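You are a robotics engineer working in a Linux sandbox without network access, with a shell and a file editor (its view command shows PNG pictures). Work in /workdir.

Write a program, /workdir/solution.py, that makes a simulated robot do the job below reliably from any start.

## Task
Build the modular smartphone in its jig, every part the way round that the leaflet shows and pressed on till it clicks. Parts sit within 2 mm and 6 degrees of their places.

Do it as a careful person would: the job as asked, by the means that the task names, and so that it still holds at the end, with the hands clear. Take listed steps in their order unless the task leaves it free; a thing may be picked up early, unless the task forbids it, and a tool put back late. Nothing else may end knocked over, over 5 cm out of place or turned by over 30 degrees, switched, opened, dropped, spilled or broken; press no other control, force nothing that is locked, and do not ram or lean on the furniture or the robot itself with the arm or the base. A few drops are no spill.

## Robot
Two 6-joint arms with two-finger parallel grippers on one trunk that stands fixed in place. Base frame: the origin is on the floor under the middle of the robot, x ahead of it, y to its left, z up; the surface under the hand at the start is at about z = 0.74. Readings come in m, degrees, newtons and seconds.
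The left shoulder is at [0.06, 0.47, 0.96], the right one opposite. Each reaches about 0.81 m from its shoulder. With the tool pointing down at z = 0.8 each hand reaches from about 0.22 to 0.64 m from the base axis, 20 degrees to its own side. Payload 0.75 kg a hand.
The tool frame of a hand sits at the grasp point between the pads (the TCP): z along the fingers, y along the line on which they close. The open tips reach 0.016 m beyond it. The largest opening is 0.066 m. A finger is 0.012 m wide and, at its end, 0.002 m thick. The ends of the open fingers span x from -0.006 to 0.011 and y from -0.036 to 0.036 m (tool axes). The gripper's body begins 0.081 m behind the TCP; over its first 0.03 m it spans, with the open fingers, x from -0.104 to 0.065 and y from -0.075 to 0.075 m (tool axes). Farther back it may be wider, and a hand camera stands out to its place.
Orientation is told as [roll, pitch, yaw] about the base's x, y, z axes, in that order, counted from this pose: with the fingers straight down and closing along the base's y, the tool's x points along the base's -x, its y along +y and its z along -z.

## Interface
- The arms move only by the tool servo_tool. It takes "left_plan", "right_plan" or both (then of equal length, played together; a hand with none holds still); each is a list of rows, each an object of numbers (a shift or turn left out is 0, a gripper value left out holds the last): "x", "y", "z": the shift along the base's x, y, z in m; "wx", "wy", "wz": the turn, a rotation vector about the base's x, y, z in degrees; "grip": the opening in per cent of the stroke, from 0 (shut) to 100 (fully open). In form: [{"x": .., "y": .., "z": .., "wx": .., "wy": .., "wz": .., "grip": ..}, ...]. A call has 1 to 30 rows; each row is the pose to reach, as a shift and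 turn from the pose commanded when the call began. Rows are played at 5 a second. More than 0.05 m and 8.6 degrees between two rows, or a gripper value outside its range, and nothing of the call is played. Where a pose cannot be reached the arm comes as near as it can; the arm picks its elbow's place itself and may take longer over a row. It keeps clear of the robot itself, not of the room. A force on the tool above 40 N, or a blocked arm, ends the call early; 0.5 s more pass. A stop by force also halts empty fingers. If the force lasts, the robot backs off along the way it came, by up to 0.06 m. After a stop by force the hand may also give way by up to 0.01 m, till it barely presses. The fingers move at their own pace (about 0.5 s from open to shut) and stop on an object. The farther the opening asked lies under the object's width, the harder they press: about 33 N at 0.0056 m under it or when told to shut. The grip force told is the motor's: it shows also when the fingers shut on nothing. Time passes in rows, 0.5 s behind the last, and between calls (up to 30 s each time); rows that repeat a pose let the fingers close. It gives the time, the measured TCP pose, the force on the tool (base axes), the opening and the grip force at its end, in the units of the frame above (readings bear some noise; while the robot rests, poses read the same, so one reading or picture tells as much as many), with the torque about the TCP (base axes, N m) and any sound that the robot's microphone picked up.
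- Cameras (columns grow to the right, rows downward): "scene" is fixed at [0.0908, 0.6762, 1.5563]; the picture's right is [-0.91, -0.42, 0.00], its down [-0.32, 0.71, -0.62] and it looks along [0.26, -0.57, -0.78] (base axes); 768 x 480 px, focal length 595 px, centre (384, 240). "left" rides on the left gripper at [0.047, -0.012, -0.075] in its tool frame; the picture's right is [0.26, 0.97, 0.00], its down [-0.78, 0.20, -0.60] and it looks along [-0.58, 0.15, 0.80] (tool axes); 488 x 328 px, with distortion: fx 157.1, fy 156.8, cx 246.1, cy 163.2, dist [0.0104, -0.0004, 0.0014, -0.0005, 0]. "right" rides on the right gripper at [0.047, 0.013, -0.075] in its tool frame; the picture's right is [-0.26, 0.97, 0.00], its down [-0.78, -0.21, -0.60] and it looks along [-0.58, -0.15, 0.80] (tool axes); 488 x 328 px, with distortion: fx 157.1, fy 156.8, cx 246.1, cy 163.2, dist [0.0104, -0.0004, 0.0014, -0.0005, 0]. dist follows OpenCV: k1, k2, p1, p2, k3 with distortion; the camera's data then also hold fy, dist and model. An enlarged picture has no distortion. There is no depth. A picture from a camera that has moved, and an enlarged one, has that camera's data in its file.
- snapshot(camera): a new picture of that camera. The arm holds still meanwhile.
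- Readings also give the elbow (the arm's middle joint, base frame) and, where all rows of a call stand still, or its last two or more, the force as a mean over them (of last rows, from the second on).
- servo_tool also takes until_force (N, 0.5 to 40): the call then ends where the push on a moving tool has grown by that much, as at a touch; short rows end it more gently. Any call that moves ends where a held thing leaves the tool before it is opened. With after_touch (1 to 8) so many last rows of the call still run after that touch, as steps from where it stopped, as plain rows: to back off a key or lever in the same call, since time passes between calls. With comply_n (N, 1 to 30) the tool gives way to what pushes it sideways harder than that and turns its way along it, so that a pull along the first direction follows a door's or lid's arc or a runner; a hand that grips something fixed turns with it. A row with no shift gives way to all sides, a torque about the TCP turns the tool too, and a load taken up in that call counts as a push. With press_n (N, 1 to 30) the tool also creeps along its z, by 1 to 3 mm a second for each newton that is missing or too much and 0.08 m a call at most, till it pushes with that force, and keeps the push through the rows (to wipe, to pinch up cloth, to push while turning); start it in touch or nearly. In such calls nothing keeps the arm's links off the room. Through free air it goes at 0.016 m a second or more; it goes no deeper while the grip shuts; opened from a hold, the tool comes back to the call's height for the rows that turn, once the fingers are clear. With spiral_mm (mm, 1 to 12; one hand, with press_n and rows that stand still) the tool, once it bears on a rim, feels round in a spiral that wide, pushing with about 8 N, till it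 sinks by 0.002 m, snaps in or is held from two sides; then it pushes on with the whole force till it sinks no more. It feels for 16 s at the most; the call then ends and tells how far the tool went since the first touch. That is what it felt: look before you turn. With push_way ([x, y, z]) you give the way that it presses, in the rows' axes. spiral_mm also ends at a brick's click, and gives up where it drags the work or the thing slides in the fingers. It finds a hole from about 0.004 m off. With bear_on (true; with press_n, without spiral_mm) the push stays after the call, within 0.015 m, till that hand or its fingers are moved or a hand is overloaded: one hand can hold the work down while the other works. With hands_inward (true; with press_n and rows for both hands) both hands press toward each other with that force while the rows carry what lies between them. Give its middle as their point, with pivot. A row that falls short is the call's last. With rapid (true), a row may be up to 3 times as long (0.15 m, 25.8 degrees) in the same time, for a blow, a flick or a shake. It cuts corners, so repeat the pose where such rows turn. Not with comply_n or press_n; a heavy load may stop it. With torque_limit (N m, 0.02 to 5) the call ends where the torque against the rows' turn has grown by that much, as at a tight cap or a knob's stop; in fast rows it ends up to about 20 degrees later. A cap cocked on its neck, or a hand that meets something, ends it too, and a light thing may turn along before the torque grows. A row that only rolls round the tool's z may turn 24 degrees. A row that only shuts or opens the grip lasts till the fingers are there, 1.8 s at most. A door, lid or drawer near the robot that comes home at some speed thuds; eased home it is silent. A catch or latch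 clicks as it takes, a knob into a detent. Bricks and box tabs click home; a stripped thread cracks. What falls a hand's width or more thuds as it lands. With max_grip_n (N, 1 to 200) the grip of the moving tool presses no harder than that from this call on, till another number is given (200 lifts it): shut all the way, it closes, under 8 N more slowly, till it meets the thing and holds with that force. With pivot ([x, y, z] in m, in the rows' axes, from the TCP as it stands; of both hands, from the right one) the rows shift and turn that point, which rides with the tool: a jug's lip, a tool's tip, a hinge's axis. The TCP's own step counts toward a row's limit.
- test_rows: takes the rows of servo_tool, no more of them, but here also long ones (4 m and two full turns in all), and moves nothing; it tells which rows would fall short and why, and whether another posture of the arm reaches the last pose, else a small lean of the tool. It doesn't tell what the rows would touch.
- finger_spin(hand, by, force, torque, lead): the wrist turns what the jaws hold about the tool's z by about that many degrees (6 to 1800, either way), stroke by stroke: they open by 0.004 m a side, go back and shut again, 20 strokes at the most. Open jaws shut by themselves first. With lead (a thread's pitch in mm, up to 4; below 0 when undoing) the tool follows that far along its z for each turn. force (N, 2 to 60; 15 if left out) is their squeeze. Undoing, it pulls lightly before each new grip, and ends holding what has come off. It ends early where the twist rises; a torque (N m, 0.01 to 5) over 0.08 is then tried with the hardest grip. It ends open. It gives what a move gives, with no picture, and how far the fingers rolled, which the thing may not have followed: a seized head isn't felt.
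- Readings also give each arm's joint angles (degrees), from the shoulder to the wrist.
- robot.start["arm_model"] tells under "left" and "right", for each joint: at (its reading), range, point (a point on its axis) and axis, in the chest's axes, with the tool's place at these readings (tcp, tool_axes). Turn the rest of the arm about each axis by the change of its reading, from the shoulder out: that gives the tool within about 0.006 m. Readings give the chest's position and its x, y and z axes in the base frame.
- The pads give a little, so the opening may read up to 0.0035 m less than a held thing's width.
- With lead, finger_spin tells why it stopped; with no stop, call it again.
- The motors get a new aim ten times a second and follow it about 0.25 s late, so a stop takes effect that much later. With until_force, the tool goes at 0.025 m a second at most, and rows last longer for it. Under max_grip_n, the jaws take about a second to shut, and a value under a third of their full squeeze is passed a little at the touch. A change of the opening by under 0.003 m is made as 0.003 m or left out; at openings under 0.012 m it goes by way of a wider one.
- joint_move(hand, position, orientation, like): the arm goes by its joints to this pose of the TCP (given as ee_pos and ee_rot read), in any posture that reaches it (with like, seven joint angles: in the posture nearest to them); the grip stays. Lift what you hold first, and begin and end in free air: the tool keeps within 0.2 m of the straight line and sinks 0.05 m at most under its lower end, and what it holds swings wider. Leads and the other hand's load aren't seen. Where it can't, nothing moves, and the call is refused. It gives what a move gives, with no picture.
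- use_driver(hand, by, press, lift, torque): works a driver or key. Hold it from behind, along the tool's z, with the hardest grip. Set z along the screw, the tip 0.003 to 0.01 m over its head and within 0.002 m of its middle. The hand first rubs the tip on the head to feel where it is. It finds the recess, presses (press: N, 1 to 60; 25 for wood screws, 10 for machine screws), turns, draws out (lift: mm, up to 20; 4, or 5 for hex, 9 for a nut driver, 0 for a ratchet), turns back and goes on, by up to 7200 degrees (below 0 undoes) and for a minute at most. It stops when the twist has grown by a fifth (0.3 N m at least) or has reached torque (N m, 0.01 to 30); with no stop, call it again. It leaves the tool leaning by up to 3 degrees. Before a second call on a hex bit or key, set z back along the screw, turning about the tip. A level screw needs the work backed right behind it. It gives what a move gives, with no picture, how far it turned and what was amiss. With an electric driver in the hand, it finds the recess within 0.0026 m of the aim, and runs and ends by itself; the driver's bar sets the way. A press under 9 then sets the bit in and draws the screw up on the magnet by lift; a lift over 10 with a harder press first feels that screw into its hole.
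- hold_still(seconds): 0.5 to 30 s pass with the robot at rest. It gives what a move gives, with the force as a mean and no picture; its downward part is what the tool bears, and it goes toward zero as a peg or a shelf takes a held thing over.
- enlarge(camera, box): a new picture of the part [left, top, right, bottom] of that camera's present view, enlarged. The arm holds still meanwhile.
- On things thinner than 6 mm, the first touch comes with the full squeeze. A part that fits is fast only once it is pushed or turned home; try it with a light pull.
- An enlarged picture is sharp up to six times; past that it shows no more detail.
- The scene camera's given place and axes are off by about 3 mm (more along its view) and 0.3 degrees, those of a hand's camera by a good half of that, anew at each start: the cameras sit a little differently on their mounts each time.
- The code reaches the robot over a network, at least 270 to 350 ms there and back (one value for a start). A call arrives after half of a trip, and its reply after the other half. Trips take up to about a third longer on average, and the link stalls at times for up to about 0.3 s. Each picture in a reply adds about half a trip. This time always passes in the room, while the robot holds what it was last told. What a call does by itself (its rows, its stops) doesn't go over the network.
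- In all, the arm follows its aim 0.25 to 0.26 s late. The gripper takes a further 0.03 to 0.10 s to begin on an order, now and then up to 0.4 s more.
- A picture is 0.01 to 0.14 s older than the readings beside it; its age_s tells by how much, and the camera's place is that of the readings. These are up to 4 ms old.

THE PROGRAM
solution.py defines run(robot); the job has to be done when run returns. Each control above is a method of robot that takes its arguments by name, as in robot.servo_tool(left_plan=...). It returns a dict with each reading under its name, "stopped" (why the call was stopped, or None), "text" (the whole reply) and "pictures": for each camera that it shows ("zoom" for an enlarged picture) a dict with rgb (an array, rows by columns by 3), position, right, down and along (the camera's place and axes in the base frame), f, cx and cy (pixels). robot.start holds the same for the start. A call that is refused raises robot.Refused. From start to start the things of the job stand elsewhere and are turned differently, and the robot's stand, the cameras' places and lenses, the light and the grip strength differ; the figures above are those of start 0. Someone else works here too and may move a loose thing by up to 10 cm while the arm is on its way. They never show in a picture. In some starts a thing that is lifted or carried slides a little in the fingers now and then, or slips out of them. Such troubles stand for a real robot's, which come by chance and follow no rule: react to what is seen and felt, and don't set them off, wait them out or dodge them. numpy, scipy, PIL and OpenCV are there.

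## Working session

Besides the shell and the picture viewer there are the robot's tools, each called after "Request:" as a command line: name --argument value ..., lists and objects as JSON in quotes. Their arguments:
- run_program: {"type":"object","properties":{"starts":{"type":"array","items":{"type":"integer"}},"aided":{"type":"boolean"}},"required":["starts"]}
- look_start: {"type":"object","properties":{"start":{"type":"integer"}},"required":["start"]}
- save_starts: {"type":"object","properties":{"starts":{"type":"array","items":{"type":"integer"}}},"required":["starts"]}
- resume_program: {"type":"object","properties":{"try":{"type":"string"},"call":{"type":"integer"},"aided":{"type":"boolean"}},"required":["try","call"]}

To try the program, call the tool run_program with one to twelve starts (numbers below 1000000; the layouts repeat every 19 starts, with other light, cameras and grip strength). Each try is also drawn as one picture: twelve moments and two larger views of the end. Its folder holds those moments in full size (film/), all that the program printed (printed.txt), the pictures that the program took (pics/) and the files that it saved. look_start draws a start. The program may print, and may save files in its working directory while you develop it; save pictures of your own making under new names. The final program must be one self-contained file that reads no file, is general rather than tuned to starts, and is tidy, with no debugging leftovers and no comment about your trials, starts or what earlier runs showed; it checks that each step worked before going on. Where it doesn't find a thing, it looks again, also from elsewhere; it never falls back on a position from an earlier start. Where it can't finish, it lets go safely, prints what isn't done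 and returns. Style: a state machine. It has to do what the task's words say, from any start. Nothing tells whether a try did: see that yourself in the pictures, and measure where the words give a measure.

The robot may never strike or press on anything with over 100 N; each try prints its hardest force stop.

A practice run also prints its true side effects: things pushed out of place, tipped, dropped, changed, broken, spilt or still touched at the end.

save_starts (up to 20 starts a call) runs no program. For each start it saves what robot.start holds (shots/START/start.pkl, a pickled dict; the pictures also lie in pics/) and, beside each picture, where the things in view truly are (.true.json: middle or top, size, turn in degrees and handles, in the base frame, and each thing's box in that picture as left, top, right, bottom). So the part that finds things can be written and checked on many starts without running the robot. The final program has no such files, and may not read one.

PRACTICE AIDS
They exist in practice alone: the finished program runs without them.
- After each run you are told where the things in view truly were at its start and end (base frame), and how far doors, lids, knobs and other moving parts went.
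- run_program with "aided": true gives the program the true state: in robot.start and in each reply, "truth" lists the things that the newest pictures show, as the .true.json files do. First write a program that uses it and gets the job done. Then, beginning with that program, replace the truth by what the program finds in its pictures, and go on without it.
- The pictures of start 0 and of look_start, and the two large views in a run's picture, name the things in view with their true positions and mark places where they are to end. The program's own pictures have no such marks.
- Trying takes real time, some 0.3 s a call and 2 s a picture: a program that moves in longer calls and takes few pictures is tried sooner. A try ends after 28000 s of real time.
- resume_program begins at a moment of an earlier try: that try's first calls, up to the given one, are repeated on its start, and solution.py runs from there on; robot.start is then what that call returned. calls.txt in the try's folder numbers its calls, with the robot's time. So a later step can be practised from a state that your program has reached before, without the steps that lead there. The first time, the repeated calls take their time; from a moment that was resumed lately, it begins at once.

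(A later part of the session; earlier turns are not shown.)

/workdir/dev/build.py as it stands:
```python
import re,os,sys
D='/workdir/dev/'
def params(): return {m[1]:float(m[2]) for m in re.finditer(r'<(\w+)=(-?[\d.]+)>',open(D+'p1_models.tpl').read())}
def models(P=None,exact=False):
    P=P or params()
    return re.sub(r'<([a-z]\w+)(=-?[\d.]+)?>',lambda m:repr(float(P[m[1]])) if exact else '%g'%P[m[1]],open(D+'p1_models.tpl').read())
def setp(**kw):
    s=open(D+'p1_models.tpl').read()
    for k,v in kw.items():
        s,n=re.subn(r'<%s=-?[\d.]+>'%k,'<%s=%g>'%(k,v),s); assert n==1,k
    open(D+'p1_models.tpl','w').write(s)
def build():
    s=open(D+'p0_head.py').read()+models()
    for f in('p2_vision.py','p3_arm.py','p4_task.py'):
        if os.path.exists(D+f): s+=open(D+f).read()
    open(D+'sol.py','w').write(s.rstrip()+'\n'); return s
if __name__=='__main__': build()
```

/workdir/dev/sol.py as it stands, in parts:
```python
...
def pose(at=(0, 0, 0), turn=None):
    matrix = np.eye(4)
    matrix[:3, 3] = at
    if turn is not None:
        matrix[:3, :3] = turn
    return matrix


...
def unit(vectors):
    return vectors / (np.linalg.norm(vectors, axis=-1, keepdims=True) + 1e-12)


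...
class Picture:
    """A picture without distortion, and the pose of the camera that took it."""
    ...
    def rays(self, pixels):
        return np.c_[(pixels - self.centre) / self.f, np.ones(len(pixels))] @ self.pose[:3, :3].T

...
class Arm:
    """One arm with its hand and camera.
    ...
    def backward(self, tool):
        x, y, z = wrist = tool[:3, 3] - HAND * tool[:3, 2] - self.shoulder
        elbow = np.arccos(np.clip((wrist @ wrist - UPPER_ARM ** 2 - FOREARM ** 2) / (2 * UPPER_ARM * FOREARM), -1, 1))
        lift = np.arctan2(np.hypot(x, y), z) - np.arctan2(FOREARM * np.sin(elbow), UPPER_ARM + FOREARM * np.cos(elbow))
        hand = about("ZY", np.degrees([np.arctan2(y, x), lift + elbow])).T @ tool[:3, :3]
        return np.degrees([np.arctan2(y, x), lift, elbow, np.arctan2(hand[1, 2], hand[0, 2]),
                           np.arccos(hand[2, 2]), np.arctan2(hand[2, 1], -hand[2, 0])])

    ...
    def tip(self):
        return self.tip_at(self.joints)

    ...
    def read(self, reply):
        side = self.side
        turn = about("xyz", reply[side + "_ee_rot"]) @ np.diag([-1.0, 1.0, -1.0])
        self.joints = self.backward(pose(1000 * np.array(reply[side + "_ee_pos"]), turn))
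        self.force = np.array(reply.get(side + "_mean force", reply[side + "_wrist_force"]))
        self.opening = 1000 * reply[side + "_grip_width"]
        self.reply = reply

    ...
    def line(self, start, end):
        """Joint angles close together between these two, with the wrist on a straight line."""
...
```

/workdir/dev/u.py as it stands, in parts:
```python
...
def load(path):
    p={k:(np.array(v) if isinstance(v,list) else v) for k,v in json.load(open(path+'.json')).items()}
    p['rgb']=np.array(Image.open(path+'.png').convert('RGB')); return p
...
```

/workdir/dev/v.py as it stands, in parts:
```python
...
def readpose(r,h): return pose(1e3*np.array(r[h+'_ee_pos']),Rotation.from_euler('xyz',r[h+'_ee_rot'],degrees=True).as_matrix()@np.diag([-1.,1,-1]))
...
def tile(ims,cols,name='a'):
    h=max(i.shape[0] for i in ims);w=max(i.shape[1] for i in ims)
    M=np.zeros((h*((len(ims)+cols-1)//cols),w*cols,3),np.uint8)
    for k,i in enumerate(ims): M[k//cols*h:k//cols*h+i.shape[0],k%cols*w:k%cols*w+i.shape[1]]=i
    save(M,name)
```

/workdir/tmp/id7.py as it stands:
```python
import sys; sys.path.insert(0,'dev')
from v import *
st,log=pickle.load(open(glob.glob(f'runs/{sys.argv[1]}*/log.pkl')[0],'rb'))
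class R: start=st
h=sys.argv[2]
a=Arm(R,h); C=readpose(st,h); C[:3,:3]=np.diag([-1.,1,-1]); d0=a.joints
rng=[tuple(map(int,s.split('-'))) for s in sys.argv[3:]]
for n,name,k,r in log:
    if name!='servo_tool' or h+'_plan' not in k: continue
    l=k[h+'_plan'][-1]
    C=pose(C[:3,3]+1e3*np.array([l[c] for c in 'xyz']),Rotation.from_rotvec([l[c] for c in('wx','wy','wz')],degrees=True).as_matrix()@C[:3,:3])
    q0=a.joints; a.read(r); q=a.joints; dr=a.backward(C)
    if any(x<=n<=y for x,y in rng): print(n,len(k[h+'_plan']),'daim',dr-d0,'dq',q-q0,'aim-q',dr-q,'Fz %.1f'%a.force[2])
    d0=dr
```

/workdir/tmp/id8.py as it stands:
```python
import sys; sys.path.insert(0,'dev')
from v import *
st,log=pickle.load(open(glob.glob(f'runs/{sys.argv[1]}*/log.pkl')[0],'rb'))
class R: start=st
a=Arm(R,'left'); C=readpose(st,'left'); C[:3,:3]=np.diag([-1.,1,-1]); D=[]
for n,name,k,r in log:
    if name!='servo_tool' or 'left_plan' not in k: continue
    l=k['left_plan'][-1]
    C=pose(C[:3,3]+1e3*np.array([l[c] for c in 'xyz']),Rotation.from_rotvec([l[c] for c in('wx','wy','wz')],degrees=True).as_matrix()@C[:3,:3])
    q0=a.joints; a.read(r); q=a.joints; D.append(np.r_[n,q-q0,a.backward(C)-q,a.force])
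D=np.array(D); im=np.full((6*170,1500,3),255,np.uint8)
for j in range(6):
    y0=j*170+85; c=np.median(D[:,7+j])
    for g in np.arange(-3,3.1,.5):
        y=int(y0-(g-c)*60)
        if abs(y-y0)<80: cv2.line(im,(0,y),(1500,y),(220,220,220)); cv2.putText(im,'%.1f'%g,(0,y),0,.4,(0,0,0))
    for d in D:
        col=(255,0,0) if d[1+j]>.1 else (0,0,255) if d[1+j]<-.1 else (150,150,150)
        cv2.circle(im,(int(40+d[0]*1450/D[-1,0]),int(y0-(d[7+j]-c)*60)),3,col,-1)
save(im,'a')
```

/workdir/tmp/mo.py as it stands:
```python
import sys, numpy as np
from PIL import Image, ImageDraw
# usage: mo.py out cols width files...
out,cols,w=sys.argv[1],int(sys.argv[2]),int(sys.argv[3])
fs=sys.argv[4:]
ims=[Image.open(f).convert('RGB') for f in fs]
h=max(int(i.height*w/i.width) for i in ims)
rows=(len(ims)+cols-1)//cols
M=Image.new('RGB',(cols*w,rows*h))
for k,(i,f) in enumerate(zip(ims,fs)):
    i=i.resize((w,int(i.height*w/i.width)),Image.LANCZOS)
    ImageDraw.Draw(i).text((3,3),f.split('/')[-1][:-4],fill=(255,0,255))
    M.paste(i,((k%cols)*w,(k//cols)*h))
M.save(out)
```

```bash
cd /workdir; python tmp/id8.py 019; cat > tmp/j2.py <<'E'
import sys; sys.path.insert(0,'dev')
from v import *
def data(run,h='left'):
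    st,log=pickle.load(open(glob.glob(f'runs/{run}*/log.pkl')[0],'rb'))
    class R: start=st
    a=Arm(R,h); C=readpose(st,h); C[:3,:3]=np.diag([-1.,1,-1]); D=[]
    for n,name,k,r in log:
        if name!='servo_tool' or h+'_plan' not in k: continue
        l=k[h+'_plan'][-1]
        C=pose(C[:3,3]+1e3*np.array([l[c] for c in 'xyz']),Rotation.from_rotvec([l[c] for c in('wx','wy','wz')],degrees=True).as_matrix()@C[:3,:3])
        q0=a.joints; a.read(r); q=a.joints; D.append(np.r_[n,q-q0,a.backward(C)-q,a.force,q,len(k[h+'_plan']),np.hypot(*(a.tip[:2,3]-a.shoulder[:2]))])
    return np.array(D)
if __name__=='__main__':
  for run in ('018','019'):
    D=data(run); print(run)
    for d in D:
        if abs(d[2])>.12 and d[15]<2.2: print('%3d rows %2d r %3d dq %6.2f a-q %5.2f Fz %4.1f | el dq %6.2f a-q %5.2f'%(d[0],d[22],d[23],d[2],d[8],d[15],d[3],d[9]))
E
python tmp/j2.py | awk 'NR<130'
```

```text
018
  2 rows 10 r 483 dq  25.52 a-q  0.06 Fz  0.4 | el dq   2.79 a-q -0.04
  5 rows  3 r 491 dq   6.61 a-q  0.74 Fz  0.1 | el dq  -0.13 a-q -1.14
  7 rows  3 r 485 dq   2.07 a-q  0.75 Fz  1.3 | el dq  -0.24 a-q -1.46
 46 rows  3 r 488 dq  -0.45 a-q -1.07 Fz -2.1 | el dq   0.15 a-q -0.02
 56 rows 10 r 488 dq   0.20 a-q  0.37 Fz  1.3 | el dq   0.04 a-q -0.15
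 59 rows 10 r 489 dq   0.15 a-q  0.29 Fz  1.0 | el dq  -0.02 a-q -0.08
 60 rows  3 r 487 dq  -0.17 a-q -1.35 Fz -2.6 | el dq   0.03 a-q -0.49
 68 rows 10 r 488 dq   0.45 a-q  0.06 Fz  1.7 | el dq  -0.08 a-q -0.02
 70 rows  3 r 490 dq  -0.22 a-q -1.40 Fz -2.4 | el dq   0.34 a-q  0.37
 81 rows  3 r 487 dq  -0.23 a-q -1.28 Fz -2.1 | el dq  -0.08 a-q -0.67
 85 rows  3 r 491 dq   0.13 a-q  0.24 Fz  1.3 | el dq   0.03 a-q -0.24
103 rows 10 r 488 dq   0.33 a-q  0.52 Fz  0.7 | el dq  -0.05 a-q -0.25
104 rows  3 r 487 dq  -0.30 a-q -1.03 Fz -2.0 | el dq  -0.12 a-q -0.52
107 rows 10 r 488 dq   0.24 a-q  0.48 Fz  1.3 | el dq   0.08 a-q -0.37
108 rows  3 r 488 dq  -0.14 a-q -1.19 Fz -2.4 | el dq   0.01 a-q -0.81
117 rows  3 r 488 dq  -0.32 a-q -1.37 Fz -1.9 | el dq  -0.02 a-q -0.33
121 rows  3 r 488 dq  -0.32 a-q -1.21 Fz -2.0 | el dq  -0.00 a-q -0.52
125 rows  3 r 489 dq   0.20 a-q  0.05 Fz  1.4 | el dq  -0.01 a-q -0.33
127 rows  3 r 488 dq  -0.24 a-q -1.38 Fz -1.9 | el dq   0.03 a-q -0.06
128 rows  3 r 489 dq  -0.18 a-q -1.24 Fz -2.0 | el dq   0.01 a-q  0.01
145 rows  3 r 488 dq  -0.62 a-q -0.86 Fz -2.4 | el dq   0.04 a-q -0.44
146 rows  3 r 489 dq   0.13 a-q  0.46 Fz  0.8 | el dq  -0.06 a-q -0.34
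147 rows  3 r 489 dq   0.34 a-q  0.47 Fz  1.2 | el dq  -0.02 a-q -0.17
149 rows  3 r 488 dq   0.39 a-q  0.14 Fz  1.1 | el dq  -0.60 a-q -0.42
154 rows  3 r 488 dq  -0.14 a-q -1.20 Fz -2.2 | el dq   0.61 a-q -0.14
166 rows  3 r 488 dq  -0.23 a-q -1.23 Fz -2.2 | el dq  -0.01 a-q -0.58
170 rows  3 r 488 dq   0.16 a-q  0.13 Fz  1.2 | el dq  -0.08 a-q -0.37
178 rows 10 r 489 dq   0.21 a-q  0.52 Fz  1.9 | el dq   0.04 a-q -0.23
188 rows  3 r 485 dq  -0.30 a-q -1.02 Fz -2.6 | el dq  -0.11 a-q -1.04
192 rows  3 r 487 dq   0.25 a-q  0.29 Fz  0.9 | el dq   0.03 a-q -0.50
207 rows  3 r 489 dq  -0.23 a-q -1.32 Fz -2.4 | el dq   0.05 a-q -0.10
209 rows  3 r 488 dq  -0.22 a-q -1.08 Fz -2.2 | el dq   0.37 a-q -0.33
211 rows  3 r 487 dq  -0.40 a-q -1.09 Fz -2.6 | el dq  -0.39 a-q -0.69
214 rows  3 r 489 dq   0.45 a-q  0.21 Fz  0.8 | el dq   0.01 a-q -0.77
237 rows  3 r 490 dq  -0.19 a-q -1.07 Fz -2.2 | el dq  -0.09 a-q -0.65
243 rows  3 r 485 dq  -2.13 a-q -1.31 Fz -2.2 | el dq  -0.60 a-q -0.57
019
  2 rows 10 r 483 dq  25.33 a-q  0.25 Fz  0.4 | el dq   3.11 a-q -0.35
  5 rows 15 r 514 dq   9.86 a-q  0.36 Fz  1.1 | el dq -11.80 a-q -1.02
  7 rows 16 r 400 dq -16.09 a-q  0.44 Fz  1.4 | el dq  35.02 a-q  0.40
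  9 rows  3 r 389 dq   3.72 a-q  0.67 Fz  1.0 | el dq   2.17 a-q -0.01
 10 rows  3 r 396 dq  -1.22 a-q -0.55 Fz -2.4 | el dq  -0.03 a-q -0.33
 11 rows  3 r 396 dq  -0.17 a-q -0.49 Fz -2.3 | el dq   0.03 a-q -0.39
 13 rows  3 r 394 dq   1.64 a-q  0.69 Fz  1.2 | el dq  -0.05 a-q -0.34
 14 rows  3 r 394 dq  -0.31 a-q -0.72 Fz -1.9 | el dq   0.05 a-q -0.43
 15 rows  3 r 395 dq  -0.29 a-q -0.52 Fz -2.4 | el dq  -0.03 a-q -0.35
 17 rows  3 r 393 dq  -2.61 a-q -1.05 Fz -3.3 | el dq  -0.70 a-q -0.15
 19 rows 10 r 451 dq   7.46 a-q  0.14 Fz  0.9 | el dq -14.29 a-q  0.01
 21 rows  3 r 451 dq   0.70 a-q  0.51 Fz  1.0 | el dq   0.08 a-q  0.44
 22 rows  3 r 451 dq   0.26 a-q  0.39 Fz  1.2 | el dq   0.02 a-q  0.51
 25 rows  3 r 451 dq  -0.69 a-q -1.00 Fz -2.3 | el dq   0.19 a-q  0.32
 30 rows  2 r 447 dq  -1.05 a-q -1.11 Fz -1.7 | el dq   0.01 a-q  0.30
 33 rows  3 r 448 dq   1.16 a-q  0.39 Fz  1.1 | el dq  -0.93 a-q -0.79
 35 rows  3 r 452 dq  -0.64 a-q -0.79 Fz -2.2 | el dq   0.32 a-q -0.19
 36 rows  3 r 449 dq   0.72 a-q  0.41 Fz  0.7 | el dq  -0.61 a-q -0.75
 37 rows  3 r 451 dq  -0.16 a-q -1.12 Fz -2.0 | el dq  -0.08 a-q -0.09
 49 rows  2 r 448 dq  -1.12 a-q -0.94 Fz -3.0 | el dq  -0.06 a-q -0.41
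 52 rows 21 r 317 dq -20.01 a-q  0.81 Fz  2.0 | el dq  34.14 a-q  0.59
 54 rows  3 r 306 dq   4.28 a-q  0.85 Fz  1.3 | el dq   1.98 a-q  0.32
 55 rows  3 r 311 dq  -2.64 a-q  0.22 Fz -2.3 | el dq   0.02 a-q -0.20
 56 rows  3 r 309 dq   0.86 a-q  1.39 Fz  1.4 | el dq   0.07 a-q -0.27
 58 rows  3 r 310 dq   1.60 a-q  1.45 Fz  1.4 | el dq  -0.06 a-q -0.16
 59 rows  3 r 310 dq   0.23 a-q  1.26 Fz  1.5 | el dq  -0.03 a-q -0.19
 61 rows  3 r 306 dq  -4.76 a-q -0.13 Fz -2.7 | el dq  -0.06 a-q -0.44
 63 rows 12 r 477 dq  24.39 a-q  0.48 Fz  1.8 | el dq -44.06 a-q -0.25
 65 rows  3 r 475 dq   0.93 a-q  0.54 Fz  1.3 | el dq   0.35 a-q -0.10
 71 rows  2 r 473 dq  -0.47 a-q -1.47 Fz -2.2 | el dq  -0.43 a-q  0.02
 74 rows  3 r 476 dq  -1.10 a-q -1.27 Fz -2.2 | el dq   2.05 a-q  0.25
 75 rows  3 r 479 dq  -0.26 a-q -1.16 Fz -1.9 | el dq  -0.02 a-q -0.05
 89 rows  2 r 474 dq  -0.44 a-q -1.55 Fz -2.3 | el dq  -0.92 a-q  0.11
 92 rows 12 r 339 dq -21.74 a-q  0.98 Fz  1.8 | el dq  37.52 a-q  0.29
 94 rows  3 r 331 dq   5.10 a-q  1.30 Fz  1.2 | el dq  -0.00 a-q -0.41
 95 rows  3 r 334 dq  -1.64 a-q  0.02 Fz -2.5 | el dq  -0.04 a-q -0.35
 97 rows  3 r 334 dq   2.10 a-q  1.26 Fz  1.4 | el dq  -0.02 a-q -0.41
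 98 rows  3 r 334 dq  -0.30 a-q -0.08 Fz -2.3 | el dq  -0.00 a-q -0.41
100 rows  3 r 332 dq  -3.91 a-q -0.36 Fz -2.3 | el dq  -0.21 a-q -0.22
102 rows  9 r 445 dq  15.40 a-q  0.40 Fz  1.0 | el dq -28.20 a-q -0.04
104 rows  3 r 445 dq   1.11 a-q  0.47 Fz  1.3 | el dq   0.06 a-q  0.41
111 rows  2 r 439 dq  -1.33 a-q -0.86 Fz -1.8 | el dq   0.26 a-q  0.02
114 rows  3 r 444 dq   0.19 a-q  0.48 Fz  1.6 | el dq   0.03 a-q  0.16
124 rows  2 r 440 dq  -1.00 a-q -0.86 Fz -3.1 | el dq   0.05 a-q -0.46
127 rows 16 r 361 dq -11.02 a-q  0.67 Fz  1.7 | el dq  18.09 a-q  0.53
129 rows  3 r 352 dq   3.55 a-q  1.12 Fz  1.3 | el dq   1.92 a-q -0.07
130 rows  3 r 359 dq  -1.00 a-q -0.32 Fz -1.9 | el dq   0.13 a-q -0.44
131 rows  3 r 360 dq  -0.37 a-q -0.18 Fz -2.1 | el dq   0.05 a-q -0.35
133 rows  3 r 359 dq   2.03 a-q  0.80 Fz  1.4 | el dq  -0.06 a-q -0.29
134 rows  3 r 359 dq  -0.64 a-q -0.35 Fz -2.2 | el dq   0.08 a-q -0.41
135 rows  3 r 361 dq  -0.18 a-q -0.22 Fz -2.5 | el dq   0.02 a-q -0.35
137 rows  3 r 352 dq  -3.61 a-q -0.04 Fz -2.3 | el dq   0.00 a-q -1.17
139 rows 14 r 445 dq  10.71 a-q  0.56 Fz  1.3 | el dq -20.31 a-q -0.54
141 rows  3 r 446 dq   1.07 a-q  0.45 Fz  1.3 | el dq  -0.00 a-q -0.03
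142 rows  3 r 445 dq  -0.18 a-q -0.99 Fz -2.1 | el dq  -0.04 a-q -0.01
148 rows  2 r 443 dq  -1.19 a-q -0.89 Fz -1.8 | el dq   0.09 a-q -0.36
151 rows  3 r 444 dq   1.80 a-q  0.44 Fz  0.9 | el dq  -2.43 a-q -0.70
164 rows  2 r 441 dq  -1.28 a-q -0.93 Fz -3.2 | el dq  -0.05 a-q -0.45
167 rows 14 r 378 dq -10.42 a-q  0.96 Fz  2.0 | el dq  18.32 a-q -0.21
169 rows  3 r 372 dq   4.57 a-q  0.96 Fz  1.4 | el dq  -0.04 a-q -0.84
170 rows  3 r 373 dq  -0.99 a-q -0.45 Fz -2.1 | el dq  -0.00 a-q -0.84
171 rows  3 r 373 dq  -0.15 a-q -0.51 Fz -2.4 | el dq  -0.06 a-q -0.78
175 rows  3 r 375 dq   1.85 a-q  0.58 Fz  1.3 | el dq  -0.16 a-q -0.68
176 rows  3 r 379 dq  -0.26 a-q -0.83 Fz -2.0 | el dq  -0.68 a-q -0.17
177 rows  3 r 378 dq  -0.36 a-q -0.77 Fz -2.7 | el dq   0.86 a-q  0.25
180 rows  3 r 374 dq  -3.39 a-q -0.86 Fz -2.7 | el dq  -0.17 a-q -0.30
182 rows 15 r 515 dq  20.69 a-q  0.10 Fz  1.3 | el dq -39.81 a-q  0.14
184 rows  3 r 514 dq   0.85 a-q  0.44 Fz  1.1 | el dq   0.42 a-q  0.25
185 rows  3 r 513 dq   0.31 a-q  0.09 Fz  1.2 | el dq   0.06 a-q  0.15
186 rows  3 r 516 dq  -0.39 a-q -1.16 Fz -2.0 | el dq   0.13 a-q  0.03
192 rows  2 r 512 dq  -0.43 a-q -1.63 Fz -2.6 | el dq   0.02 a-q -0.05
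194 rows  3 r 511 dq  -0.29 a-q -0.33 Fz  2.2 | el dq   0.55 a-q -0.35
195 rows  3 r 514 dq   1.03 a-q  0.44 Fz  1.2 | el dq  -2.27 a-q -1.21
197 rows  3 r 517 dq  -0.39 a-q -1.19 Fz -2.7 | el dq   0.07 a-q -0.41
212 rows  2 r 511 dq  -0.65 a-q -1.59 Fz -2.4 | el dq  -0.34 a-q -0.21
215 rows 14 r 293 dq -34.94 a-q  1.32 Fz  1.2 | el dq  61.58 a-q  0.06
217 rows  3 r 281 dq   6.15 a-q  1.21 Fz  1.2 | el dq  -0.07 a-q -0.59
218 rows  3 r 292 dq  -2.19 a-q  0.18 Fz -2.6 | el dq  -0.20 a-q -0.45
219 rows  3 r 288 dq   0.97 a-q  1.10 Fz  0.9 | el dq  -0.20 a-q -0.46
221 rows  3 r 290 dq   1.04 a-q  1.39 Fz  1.6 | el dq   0.64 a-q  0.16
224 rows  3 r 288 dq   0.38 a-q  1.23 Fz  1.0 | el dq  -0.06 a-q -0.51
225 rows  3 r 289 dq  -0.40 a-q  0.04 Fz -2.6 | el dq  -0.13 a-q -0.43
226 rows  3 r 289 dq   0.43 a-q  1.29 Fz  1.6 | el dq  -0.04 a-q -0.53
227 rows  3 r 291 dq  -0.56 a-q  0.27 Fz -2.5 | el dq  -0.08 a-q -0.48
228 rows  3 r 287 dq   0.86 a-q  1.14 Fz  1.3 | el dq  -0.18 a-q -0.40
229 rows  3 r 292 dq  -1.00 a-q  0.20 Fz -2.4 | el dq   0.26 a-q  0.39
230 rows  3 r 287 dq   0.92 a-q  1.17 Fz  1.1 | el dq   0.06 a-q -0.50
231 rows  3 r 290 dq  -0.77 a-q  0.24 Fz -2.7 | el dq  -0.07 a-q -0.36
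232 rows  3 r 287 dq   0.72 a-q  1.24 Fz  1.3 | el dq   0.05 a-q -0.50
234 rows  3 r 287 dq  -5.46 a-q  0.03 Fz -2.5 | el dq  -0.23 a-q -0.08
236 rows 13 r 532 dq  37.45 a-q  0.03 Fz  1.1 | el dq -68.00 a-q -0.33
```

View /workdir/tmp/a.png

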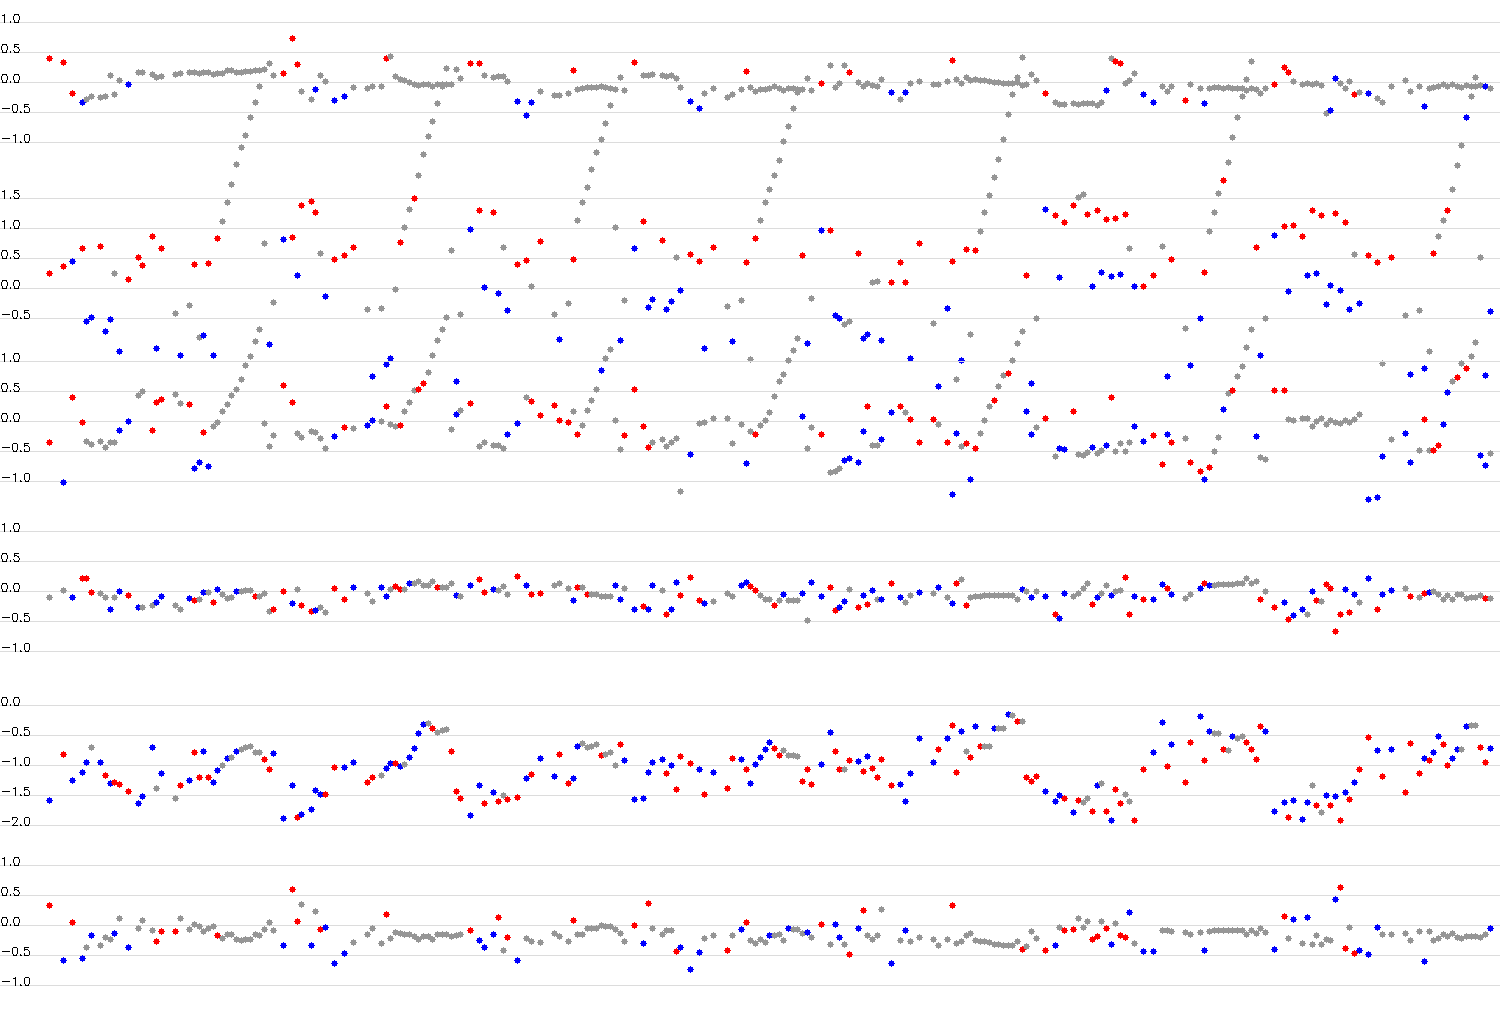

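```bash
cd /workdir; python tmp/id7.py 019 left 104-114 236-246; grep -n -A22 "===== socket" runs/019_start3/log.txt | cut -c1-170; sed -n '/===== socket/,/===== card/p' runs/019_start3/log.txt | sed -n 14,30p | cut -c1-170 >/dev/null
```

```text
104 3 daim [-0.49  1.17  0.51 -0.35 -0.83  0.36] dq [-0.26  1.11  0.06 -0.2  -1.15 -0.01] aim-q [-0.56  0.47  0.41  0.11 -1.22 -0.22] Fz 1.3
105 3 daim [-0.12 -0.38  0.06  0.02  0.22 -0.01] dq [-0.34  0.05  0.13  0.16  0.16  0.05] aim-q [-0.33  0.04  0.34 -0.04 -1.16 -0.27] Fz 0.2
107 8 daim [ 0.13  1.04  0.25  0.34 -0.7   0.05] dq [-0.04  0.29  0.48  0.32 -0.96  0.07] aim-q [-0.16  0.78  0.1  -0.02 -0.89 -0.29] Fz 2.2
110 3 daim [-0.04 -1.14  0.37  0.15 -0.44  0.07] dq [ 0.02  0.08  0.19  0.02 -0.14 -0.1 ] aim-q [-0.22 -0.44  0.27  0.1  -1.19 -0.13] Fz 1.8
111 2 daim [ 0.02 -1.75  0.   -0.03  1.88 -0.01] dq [ 0.03 -1.33  0.26 -0.07  1.52  0.04] aim-q [-0.23 -0.86  0.02  0.14 -0.83 -0.18] Fz -1.8
113 3 daim [ 0.02  0.58  0.16 -0.02 -0.35 -0.04] dq [-0.01 -0.03  0.19  0.06  0.12  0.04] aim-q [-0.19 -0.25 -0.01  0.06 -1.3  -0.26] Fz -1.1
114 3 daim [ 0.77  0.92  0.21 -1.78 -1.99  1.79] dq [ 0.38  0.19  0.03 -1.58 -2.07  1.44] aim-q [ 0.2   0.48  0.16 -0.14 -1.22  0.08] Fz 1.6
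236 13 daim [-19.75  37.45 -68.26   0.26  31.18  -4.93] dq [-19.4   37.45 -68.     0.32  30.34  -4.79] aim-q [-0.2   0.03 -0.33 -0.13 -1.08 -0.44] Fz 1.1
238 3 daim [-0.6   0.56  0.54 -0.29 -0.36 -0.81] dq [-0.47  0.38  0.43 -0.29 -0.65 -0.81] aim-q [-0.34  0.21 -0.23 -0.13 -0.79 -0.43] Fz 1.4
240 8 daim [ 0.26  0.5   0.13 -0.4  -0.71  0.34] dq [ 0.    0.01  0.62 -0.65 -1.21 -0.01] aim-q [-0.07  0.7  -0.71  0.12 -0.29 -0.08] Fz 3.2
241 3 daim [ 0.   -2.38  0.37  0.1  -0.25 -0.02] dq [ 0.08 -0.21 -0.13  0.17  0.48 -0.  ] aim-q [-0.16 -1.46 -0.21  0.05 -1.03 -0.09] Fz -2.1
242 8 daim [ 0.08  2.12  0.13 -0.27 -0.35 -0.01] dq [-0.    0.18  0.26 -0.17 -0.72 -0.  ] aim-q [-0.08  0.48 -0.35 -0.05 -0.65 -0.09] Fz 3.5
245 3 daim [-0.   -1.15  0.07 -0.06 -0.35 -0.01] dq [ 0.22 -0.   -0.01  0.    0.29  0.02] aim-q [-0.3  -0.67 -0.28 -0.11 -1.29 -0.12] Fz -0.1
246 2 daim [ 0.22 -1.44 -0.31  0.02  2.04 -0.02] dq [-0.04 -0.83  0.1  -0.05  1.37  0.02] aim-q [-0.04 -1.28 -0.69 -0.05 -0.62 -0.16] Fz -1.4
187:===== socket board
188-   fit#58 @216 ['left board', 'socket board'] score 0.97 n 341 [-0.87  0.56 -0.87 -0.11 -0.06  0.07] sd [0.08 0.1  0.18]
189-219 settled in 3 t 319.4 [-0.46 -0.62 -1.45  0.49  0.77 -0.24] F [-2.66  1.09  0.94] open 27.9  []
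190-   fit#59 @220 ['socket board'] score 0.97 n 412 [ 0.04 -0.47 -0.59 -0.    0.   -0.15] sd [0.02 0.05 0.12]
191-232 settled in 12 t 337.6 [-1.25  0.32 -1.63  0.46  0.72 -0.76] F [-1.88  0.58  1.33] open 27.9  []
192-233 closed t 339.0 [-0.29  0.58 -1.41  0.6   0.55 -0.97] F [-0.62  0.7   0.14] open 14.3  []
193-held [-0.14 -0.61 -1.42  0.72 -0.38 -0.97]
194-234 lifted t 340.5  F [-1.1 -0.4 -2.5] open 14.3  []
195-   fit#60 @235 ['socket board'] score 0.82 n 376 [-0.23  0.9   0.04 -0.05  0.33 -0.61] sd [0.04 0.08 0.16]
196-held [-1.03 -0.37 -1.47  0.39 -0.33 -0.36]
197-   fit#61 @237 ['jig', 'logic board'] score 0.76 n 1751 [ 0.7  -1.02  0.97 -0.01 -0.08  0.01] sd [0.04 0.03 0.1 ]
198-238 settled in 1 t 346.6 [ 0.46  0.91 -0.05  0.02  0.11  0.18] F [-0.58  0.64  1.44] open 14.3  []
199-   fit#62 @239 ['jig', 'logic board'] score 0.78 n 1381 [ 0.06 -0.15 -0.26  0.05 -0.01 -0.1 ] sd [0.03 0.02 0.07]
200-240 landed t 349.8 [-0.54 -1.03  2.68 -0.75  0.14  0.38] F [ 1.49 -1.33  3.2 ] open 14.3  []
201-241 up t 351.3 [ 0.24  0.12  5.28 -0.55  0.13  0.39] F [ 2.07 -2.08 -2.13] open 14.3  []
202-242 landed t 353.7 [ 0.18 -0.66  2.4  -0.86  0.04  0.48] F [ 0.47 -0.05  3.47] open 14.3  []
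203-   fit#63 @243 ['jig', 'logic board'] score 0.85 n 1396 [-0.1  -0.15  0.91 -0.3  -0.17 -0.15] sd [0.02 0.02 0.06]
204-   fit#64 @244 ['socket board'] score 0.82 n 422 [-0.12  0.01 -0.09  0.36  0.81 -0.22] sd [0.03 0.09 0.16]
205-held [-1.04 -0.26 -1.37 -0.42 -0.69 -0.14]
206-244 now t 353.7 [ 0.1  -0.37  3.21 -0.35 -0.15  0.11] F [ 0.47 -0.05  3.47] open 14.3  []
207-245 opened t 356.4 [ 0.9   1.82  3.28 -0.14  0.05  0.31] F [ 0.68  0.12 -0.07] open 17.3  []
208-   fit#65 @247 ['jig', 'logic board'] score 0.77 n 1241 [-0.39  0.35 -0.79  0.16  0.07 -0.03] sd [0.03 0.02 0.05]
209-   fit#66 @247 ['socket board'] score 0.55 n 188 [ -0.2    0.19   2.38   2.71   6.5  -11.34] sd [0.14 0.26 0.59]
```

```bash
cd /workdir; python tmp/mo.py tmp/a.png 3 620 shots/4/pics/000_scene.png shots/7/pics/000_scene.png shots/8/pics/000_scene.png shots/12/pics/000_scene.png shots/16/pics/000_scene.png shots/18/pics/000_scene.png; python - <<'E'
import sys; sys.path.insert(0,'dev')
from v import *
for s in range(19):
    st=pickle.load(open(f'shots/{s}/start.pkl','rb')); p=Picture(st['pictures']['scene'])
    print(s,p.pose[:3,3].round(),p.pose[:3,2],round(p.f),np.array(st['left_ee_pos']),np.array(st['right_ee_pos']),np.array(st['chest position']))
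E
```

```text
0 [  91.  676. 1556.] [ 0.26 -0.57 -0.78] 595 [0.27 0.11 1.08] [ 0.28 -0.08  1.06] [-0.   -0.    0.96]
1 [ -46.  991. 1129.] [ 0.48 -0.82 -0.32] 659 [0.42 0.29 1.04] [ 0.34 -0.07  0.99] [ 0.   -0.    0.96]
2 [ -79. -284. 1452.] [ 0.45  0.56 -0.7 ] 596 [0.36 0.37 1.  ] [ 0.35 -0.    0.96] [-0.   -0.    0.96]
3 [ 106.  813. 1437.] [ 0.33 -0.68 -0.66] 574 [0.31 0.17 1.07] [ 0.27 -0.1   1.08] [ 0.   -0.    0.96]
4 [ 148.  785. 1502.] [ 0.31 -0.6  -0.74] 571 [0.3  0.2  1.09] [ 0.35 -0.02  0.96] [-0.   -0.    0.96]
5 [  86.  794. 1498.] [ 0.34 -0.61 -0.72] 637 [0.39 0.25 1.04] [ 0.35 -0.04  1.  ] [0.   0.   0.96]
6 [  48. -702. 1229.] [ 0.43  0.8  -0.42] 642 [0.28 0.08 1.07] [ 0.39 -0.31  1.05] [0.   0.   0.96]
7 [ -28. -377. 1538.] [ 0.42  0.47 -0.77] 629 [0.28 0.07 1.07] [ 0.36 -0.22  1.06] [-0.   -0.    0.96]
8 [ 123.  548. 1524.] [ 0.36 -0.6  -0.72] 520 [0.28 0.06 1.07] [ 0.39 -0.22  1.04] [ 0.   -0.    0.96]
9 [ 209.  813. 1481.] [ 0.21 -0.66 -0.72] 556 [0.31 0.17 1.08] [ 0.28 -0.07  1.09] [-0.    0.    0.96]
10 [ 333. -682. 1101.] [-0.05  0.95 -0.31] 652 [0.39 0.31 1.01] [ 0.35 -0.03  0.96] [0.   0.   0.96]
11 [ 153.  390. 1732.] [ 0.21 -0.28 -0.94] 513 [0.38 0.16 0.98] [ 0.33 -0.14  1.05] [-0.   -0.    0.96]
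12 [  34.  746. 1453.] [ 0.41 -0.6  -0.69] 605 [0.32 0.15 1.06] [ 0.33 -0.13  1.06] [ 0.   -0.    0.96]
13 [ 126.  876. 1109.] [ 0.3  -0.91 -0.29] 649 [0.35 0.02 0.99] [ 0.4  -0.32  1.09] [-0.   -0.    0.96]
14 [ 178.  134. 1757.] [ 0.21 -0.17 -0.96] 545 [0.33 0.12 0.99] [ 0.35 -0.22  1.07] [ 0.   -0.    0.96]
15 [ -90.  751. 1874.] [ 0.31 -0.52 -0.79] 659 [0.34 0.09 1.02] [ 0.27 -0.1   1.06] [-0.   -0.    0.96]
16 [  62.  877. 1385.] [ 0.41 -0.68 -0.6 ] 657 [0.43 0.29 0.99] [ 0.28 -0.07  1.06] [-0.   -0.    0.96]
17 [ 206.  805. 1344.] [ 0.2  -0.79 -0.57] 558 [0.34 0.09 1.01] [ 0.36 -0.21  1.02] [ 0.   -0.    0.96]
18 [  76.  209. 1788.] [ 0.28 -0.01 -0.96] 639 [0.45 0.36 1.02] [ 0.35 -0.01  0.96] [-0.   -0.    0.96]
```

View /workdir/tmp/a.png

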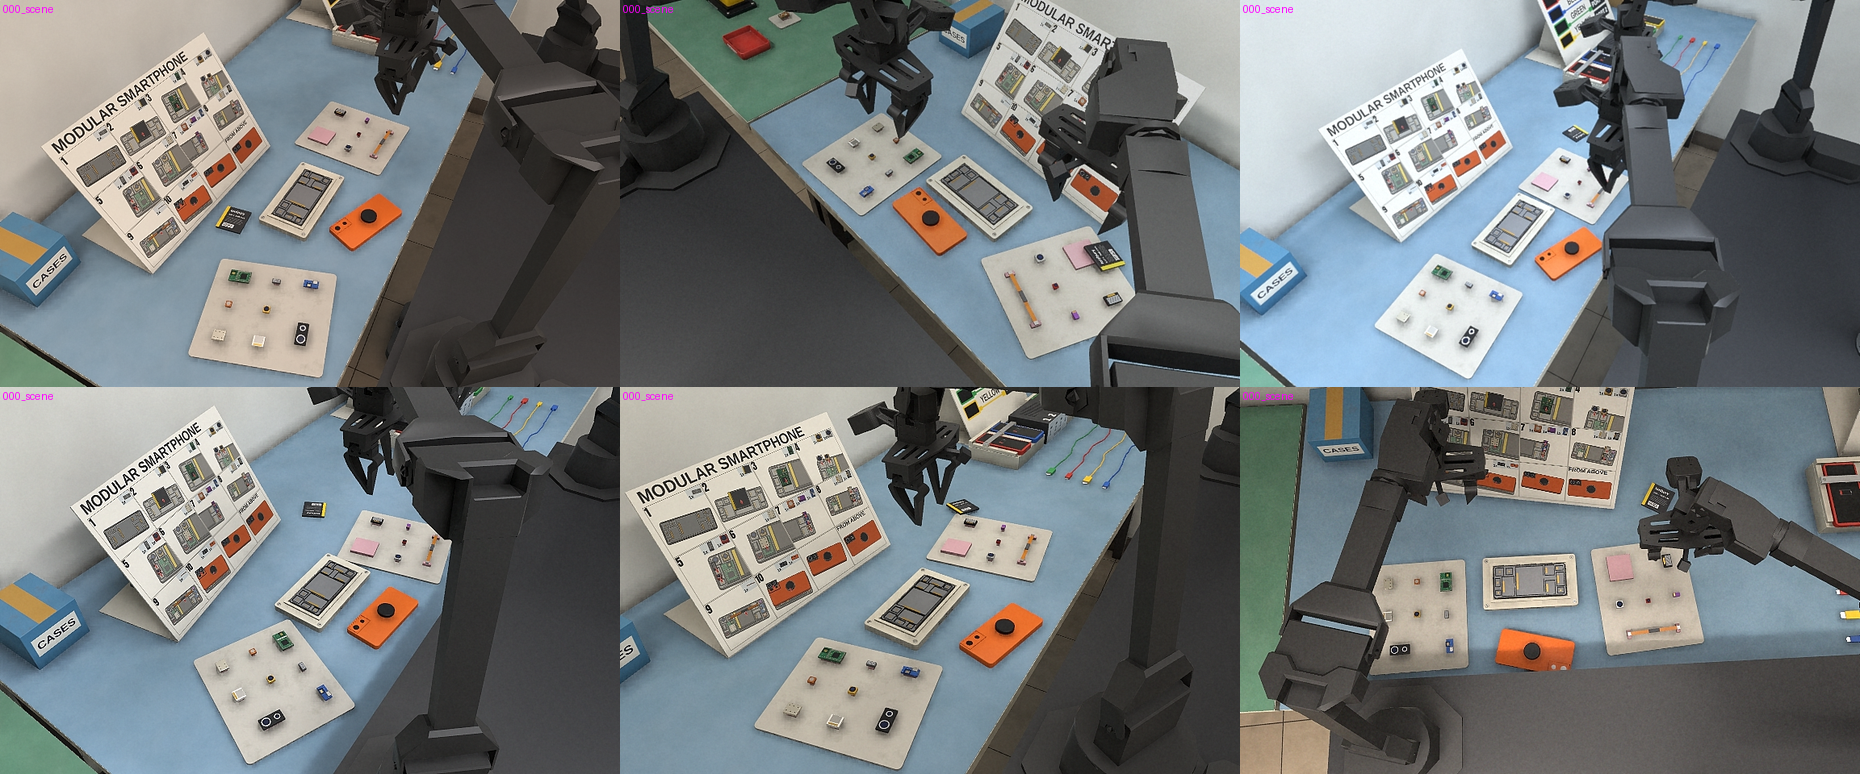

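```bash
cd /workdir
python - <<'E'
import sys; sys.path.insert(0,'dev')
from v import *
ims=[]
for s in (18,7,15,2):
    st=pickle.load(open(f'shots/{s}/start.pkl','rb')); im=st['pictures']['scene']['rgb'].copy()
    im=(255*(im/255)**.7).astype(np.uint8)
    for x in range(0,768,100): cv2.line(im,(x,0),(x,8),(255,255,0)); cv2.putText(im,str(x),(x+2,18),0,.35,(255,255,0))
    for y in range(0,480,100): cv2.line(im,(0,y),(8,y),(255,255,0)); cv2.putText(im,str(y),(10,y+4),0,.35,(255,255,0))
    ims.append(im)
tile(ims,2)
E
```

```text
(no output)
```

View /workdir/tmp/a.png

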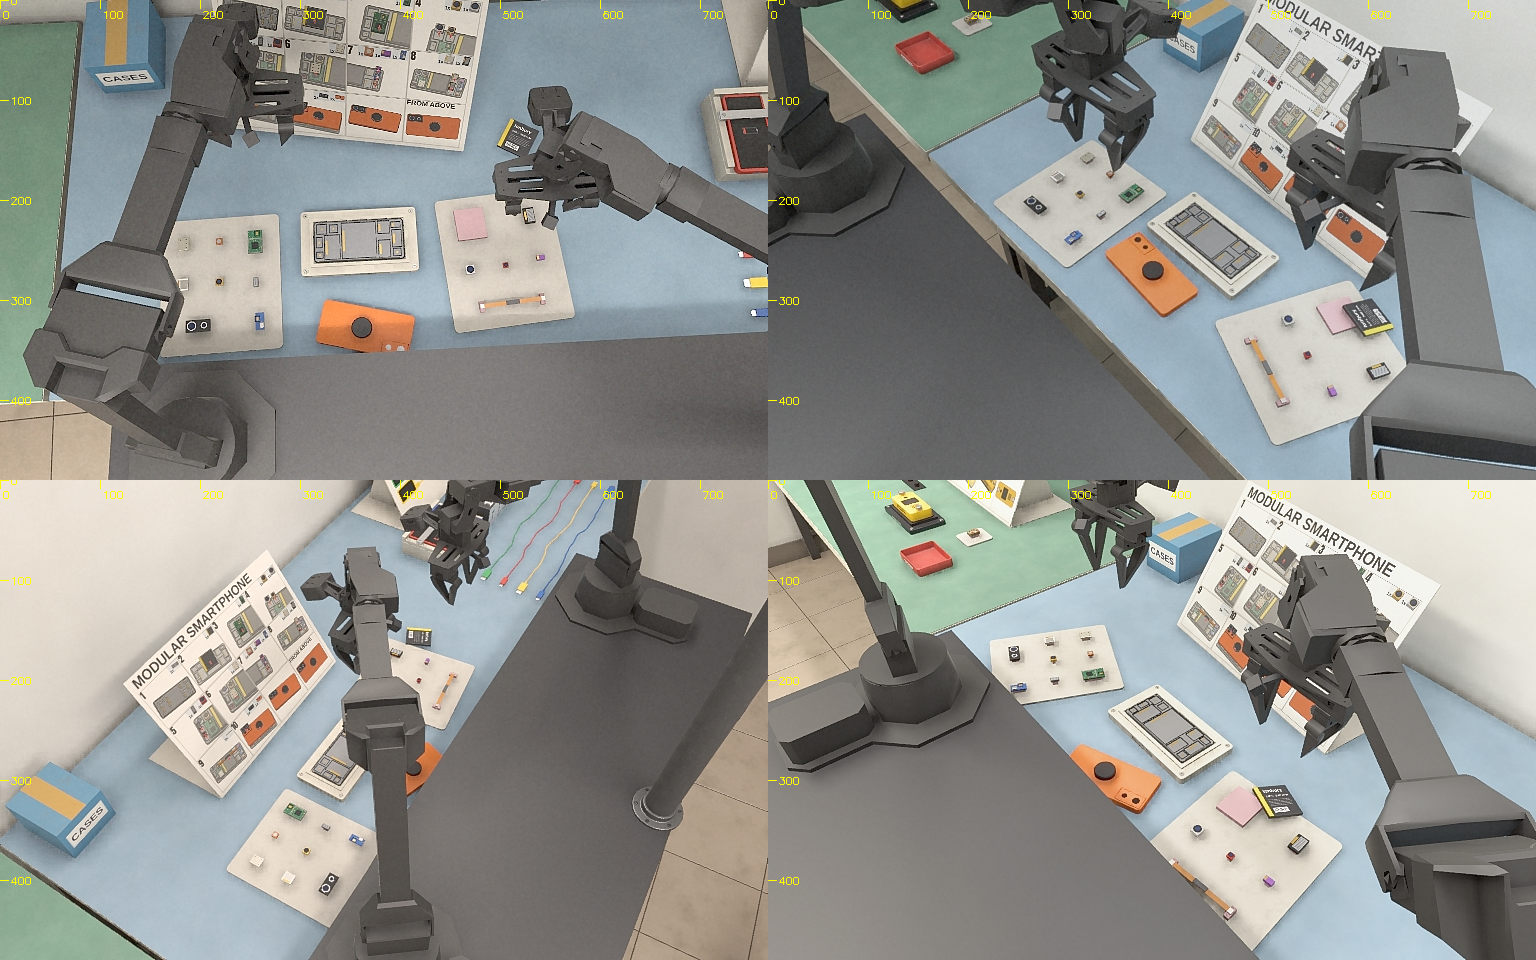

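```bash
cd /workdir; python - <<'E'
import sys; sys.path.insert(0,'dev')
from v import *
LL=pickle.load(open('tmp/layouts.pkl','rb'))
P=lambda s:Picture(pickle.load(open(f'shots/{s}/start.pkl','rb'))['pictures']['scene'])
A=[];b=[]
for s,pts in {18:[(300,355),(767,331)],7:[(95,113),(482,479)],15:[(577,75),(308,479)],2:[(184,150),(502,479)]}.items():
    p=P(s)
    for r in p.rays(np.array(pts,float)):
        A.append([1,-r[0]/r[2]]); b.append(p.pose[0,3]-p.pose[2,3]*r[0]/r[2])
x=np.linalg.lstsq(np.array(A),np.array(b),rcond=None)[0]; print('platform edge x,z',x,np.array(A)@x-b)
def at(s,uv,z):
    p=P(s); r=p.rays(np.array([uv],float))[0]; return p.pose[:3,3]+r*(z-p.pose[2,3])/r[2]
for s,uv in ((15,(577,75)),(7,(95,113))): print('platform corner',at(s,uv,x[1]))
for s,uv in ((15,(221,317)),(2,(409,140)),(2,(557,270)),(0,(207,275)),(0,(331,133)),(18,(464,151))): print(s,'leaflet foot rel jig',at(s,uv,742)-LL[s]['jig'][:3,3])
def tri(obs):
    A=np.zeros((3,3));b=np.zeros(3)
    for s,uv in obs:
        p=P(s); r=unit(p.rays(np.array([uv],float))[0]); M=np.eye(3)-np.outer(r,r); A+=M; b+=M@(p.pose[:3,3]-LL[s]['jig'][:3,3])
    return np.linalg.solve(A,b)
print('top right',tri([(15,(268,70)),(2,(672,105)),(7,(722,108))]))
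print('top left',tri([(15,(123,202)),(0,(76,127))]))
for s,uv in ((0,(470,222)),(0,(352,479)),(7,(165,152)),(7,(440,430))): print(s,'table edge rel jig',at(s,uv,740)-LL[s]['jig'][:3,3])
for s,uv in ((15,(77,375)),(15,(115,335)),(2,(410,102)),(18,(165,90)),(18,(100,94))): print(s,'box foot',at(s,uv,740)-LL[s]['jig'][:3,3])
for s,uv in ((18,(716,180)),(18,(750,312)),(15,(485,97))): print(s,'clutter',at(s,uv,740)-LL[s]['jig'][:3,3])
for s,T in LL.items(): print(s,(T['battery']-T['jig'])[:2,3].round(),end='; ')
E
```

```text
platform edge x,z [178.34 852.93] [ -1.91  -5.2   14.88 -23.68   8.4    4.27   4.49  -1.24]
platform corner [ 169.95 -588.71  852.93]
platform corner [163.46 568.2  852.93]
15 leaflet foot rel jig [159.83 199.31 -15.  ]
2 leaflet foot rel jig [223.58 236.74 -15.  ]
2 leaflet foot rel jig [ 175.83 -188.9   -15.  ]
0 leaflet foot rel jig [125.5  135.24 -15.  ]
0 leaflet foot rel jig [ 102.11 -265.94  -15.  ]
18 leaflet foot rel jig [ 165.37 -195.81  -15.  ]
top right [ 305.62 -213.82  242.99]
top left [184.26 228.71 353.28]
0 table edge rel jig [-235.76 -159.45  -17.  ]
0 table edge rel jig [-242.14  330.22  -17.  ]
7 table edge rel jig [-231.22  493.55  -17.  ]
7 table edge rel jig [-227.47 -220.95  -17.  ]
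15 box foot [311.21 435.28 -17.  ]
15 box foot [312.  336.7 -17. ]
2 box foot [322.   348.95 -17.  ]
18 box foot [312.74 342.04 -17.  ]
18 box foot [310.   460.54 -17.  ]
18 clutter [  90.66 -633.98  -17.  ]
18 clutter [-144.   -645.27  -17.  ]
15 clutter [  -1.73 -669.36  -17.  ]
0 [ -52. -172.]; 1 [ -76. -407.]; 2 [  30. -216.]; 3 [-123. -415.]; 4 [105. 116.]; 5 [  62. -419.]; 6 [  82. -239.]; 7 [  68. -256.]; 8 [  54. -401.]; 9 [  74. -139.]; 10 [-130. -346.]; 11 [ -86. -390.]; 12 [ 182. -231.]; 13 [-146. -408.]; 14 [  27. -245.]; 15 [  36. -373.]; 16 [ 108. -368.]; 17 [  45. -257.]; 18 [ 178. -291.]; 
```

```bash
cd /workdir; python tmp/mo.py tmp/a.png 3 488 shots/4/pics/000_left.png shots/4/pics/000_right.png shots/18/pics/000_left.png shots/13/pics/000_left.png shots/13/pics/000_right.png shots/18/pics/000_right.png; python - <<'E'
import sys; sys.path.insert(0,'dev')
from v import *
P=lambda s:Picture(pickle.load(open(f'shots/{s}/start.pkl','rb'))['pictures']['scene'])
A=[];b=[]
for s,pts in {18:[(300,355),(767,331)],7:[(95,113),(417,479)],15:[(577,75),(308,479)],2:[(184,150),(502,479)]}.items():
    p=P(s)
    for r in p.rays(np.array(pts,float)):
        A.append([1,-r[0]/r[2]]); b.append(p.pose[0,3]-p.pose[2,3]*r[0]/r[2])
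x=np.linalg.lstsq(np.array(A),np.array(b),rcond=None)[0]; print('platform edge x,z',x,np.array(A)@x-b)
E
```

```text
platform edge x,z [175.73 838.32] [ -6.16  -9.5    8.19  21.99   2.05  -2.13  -4.29 -10.16]
```

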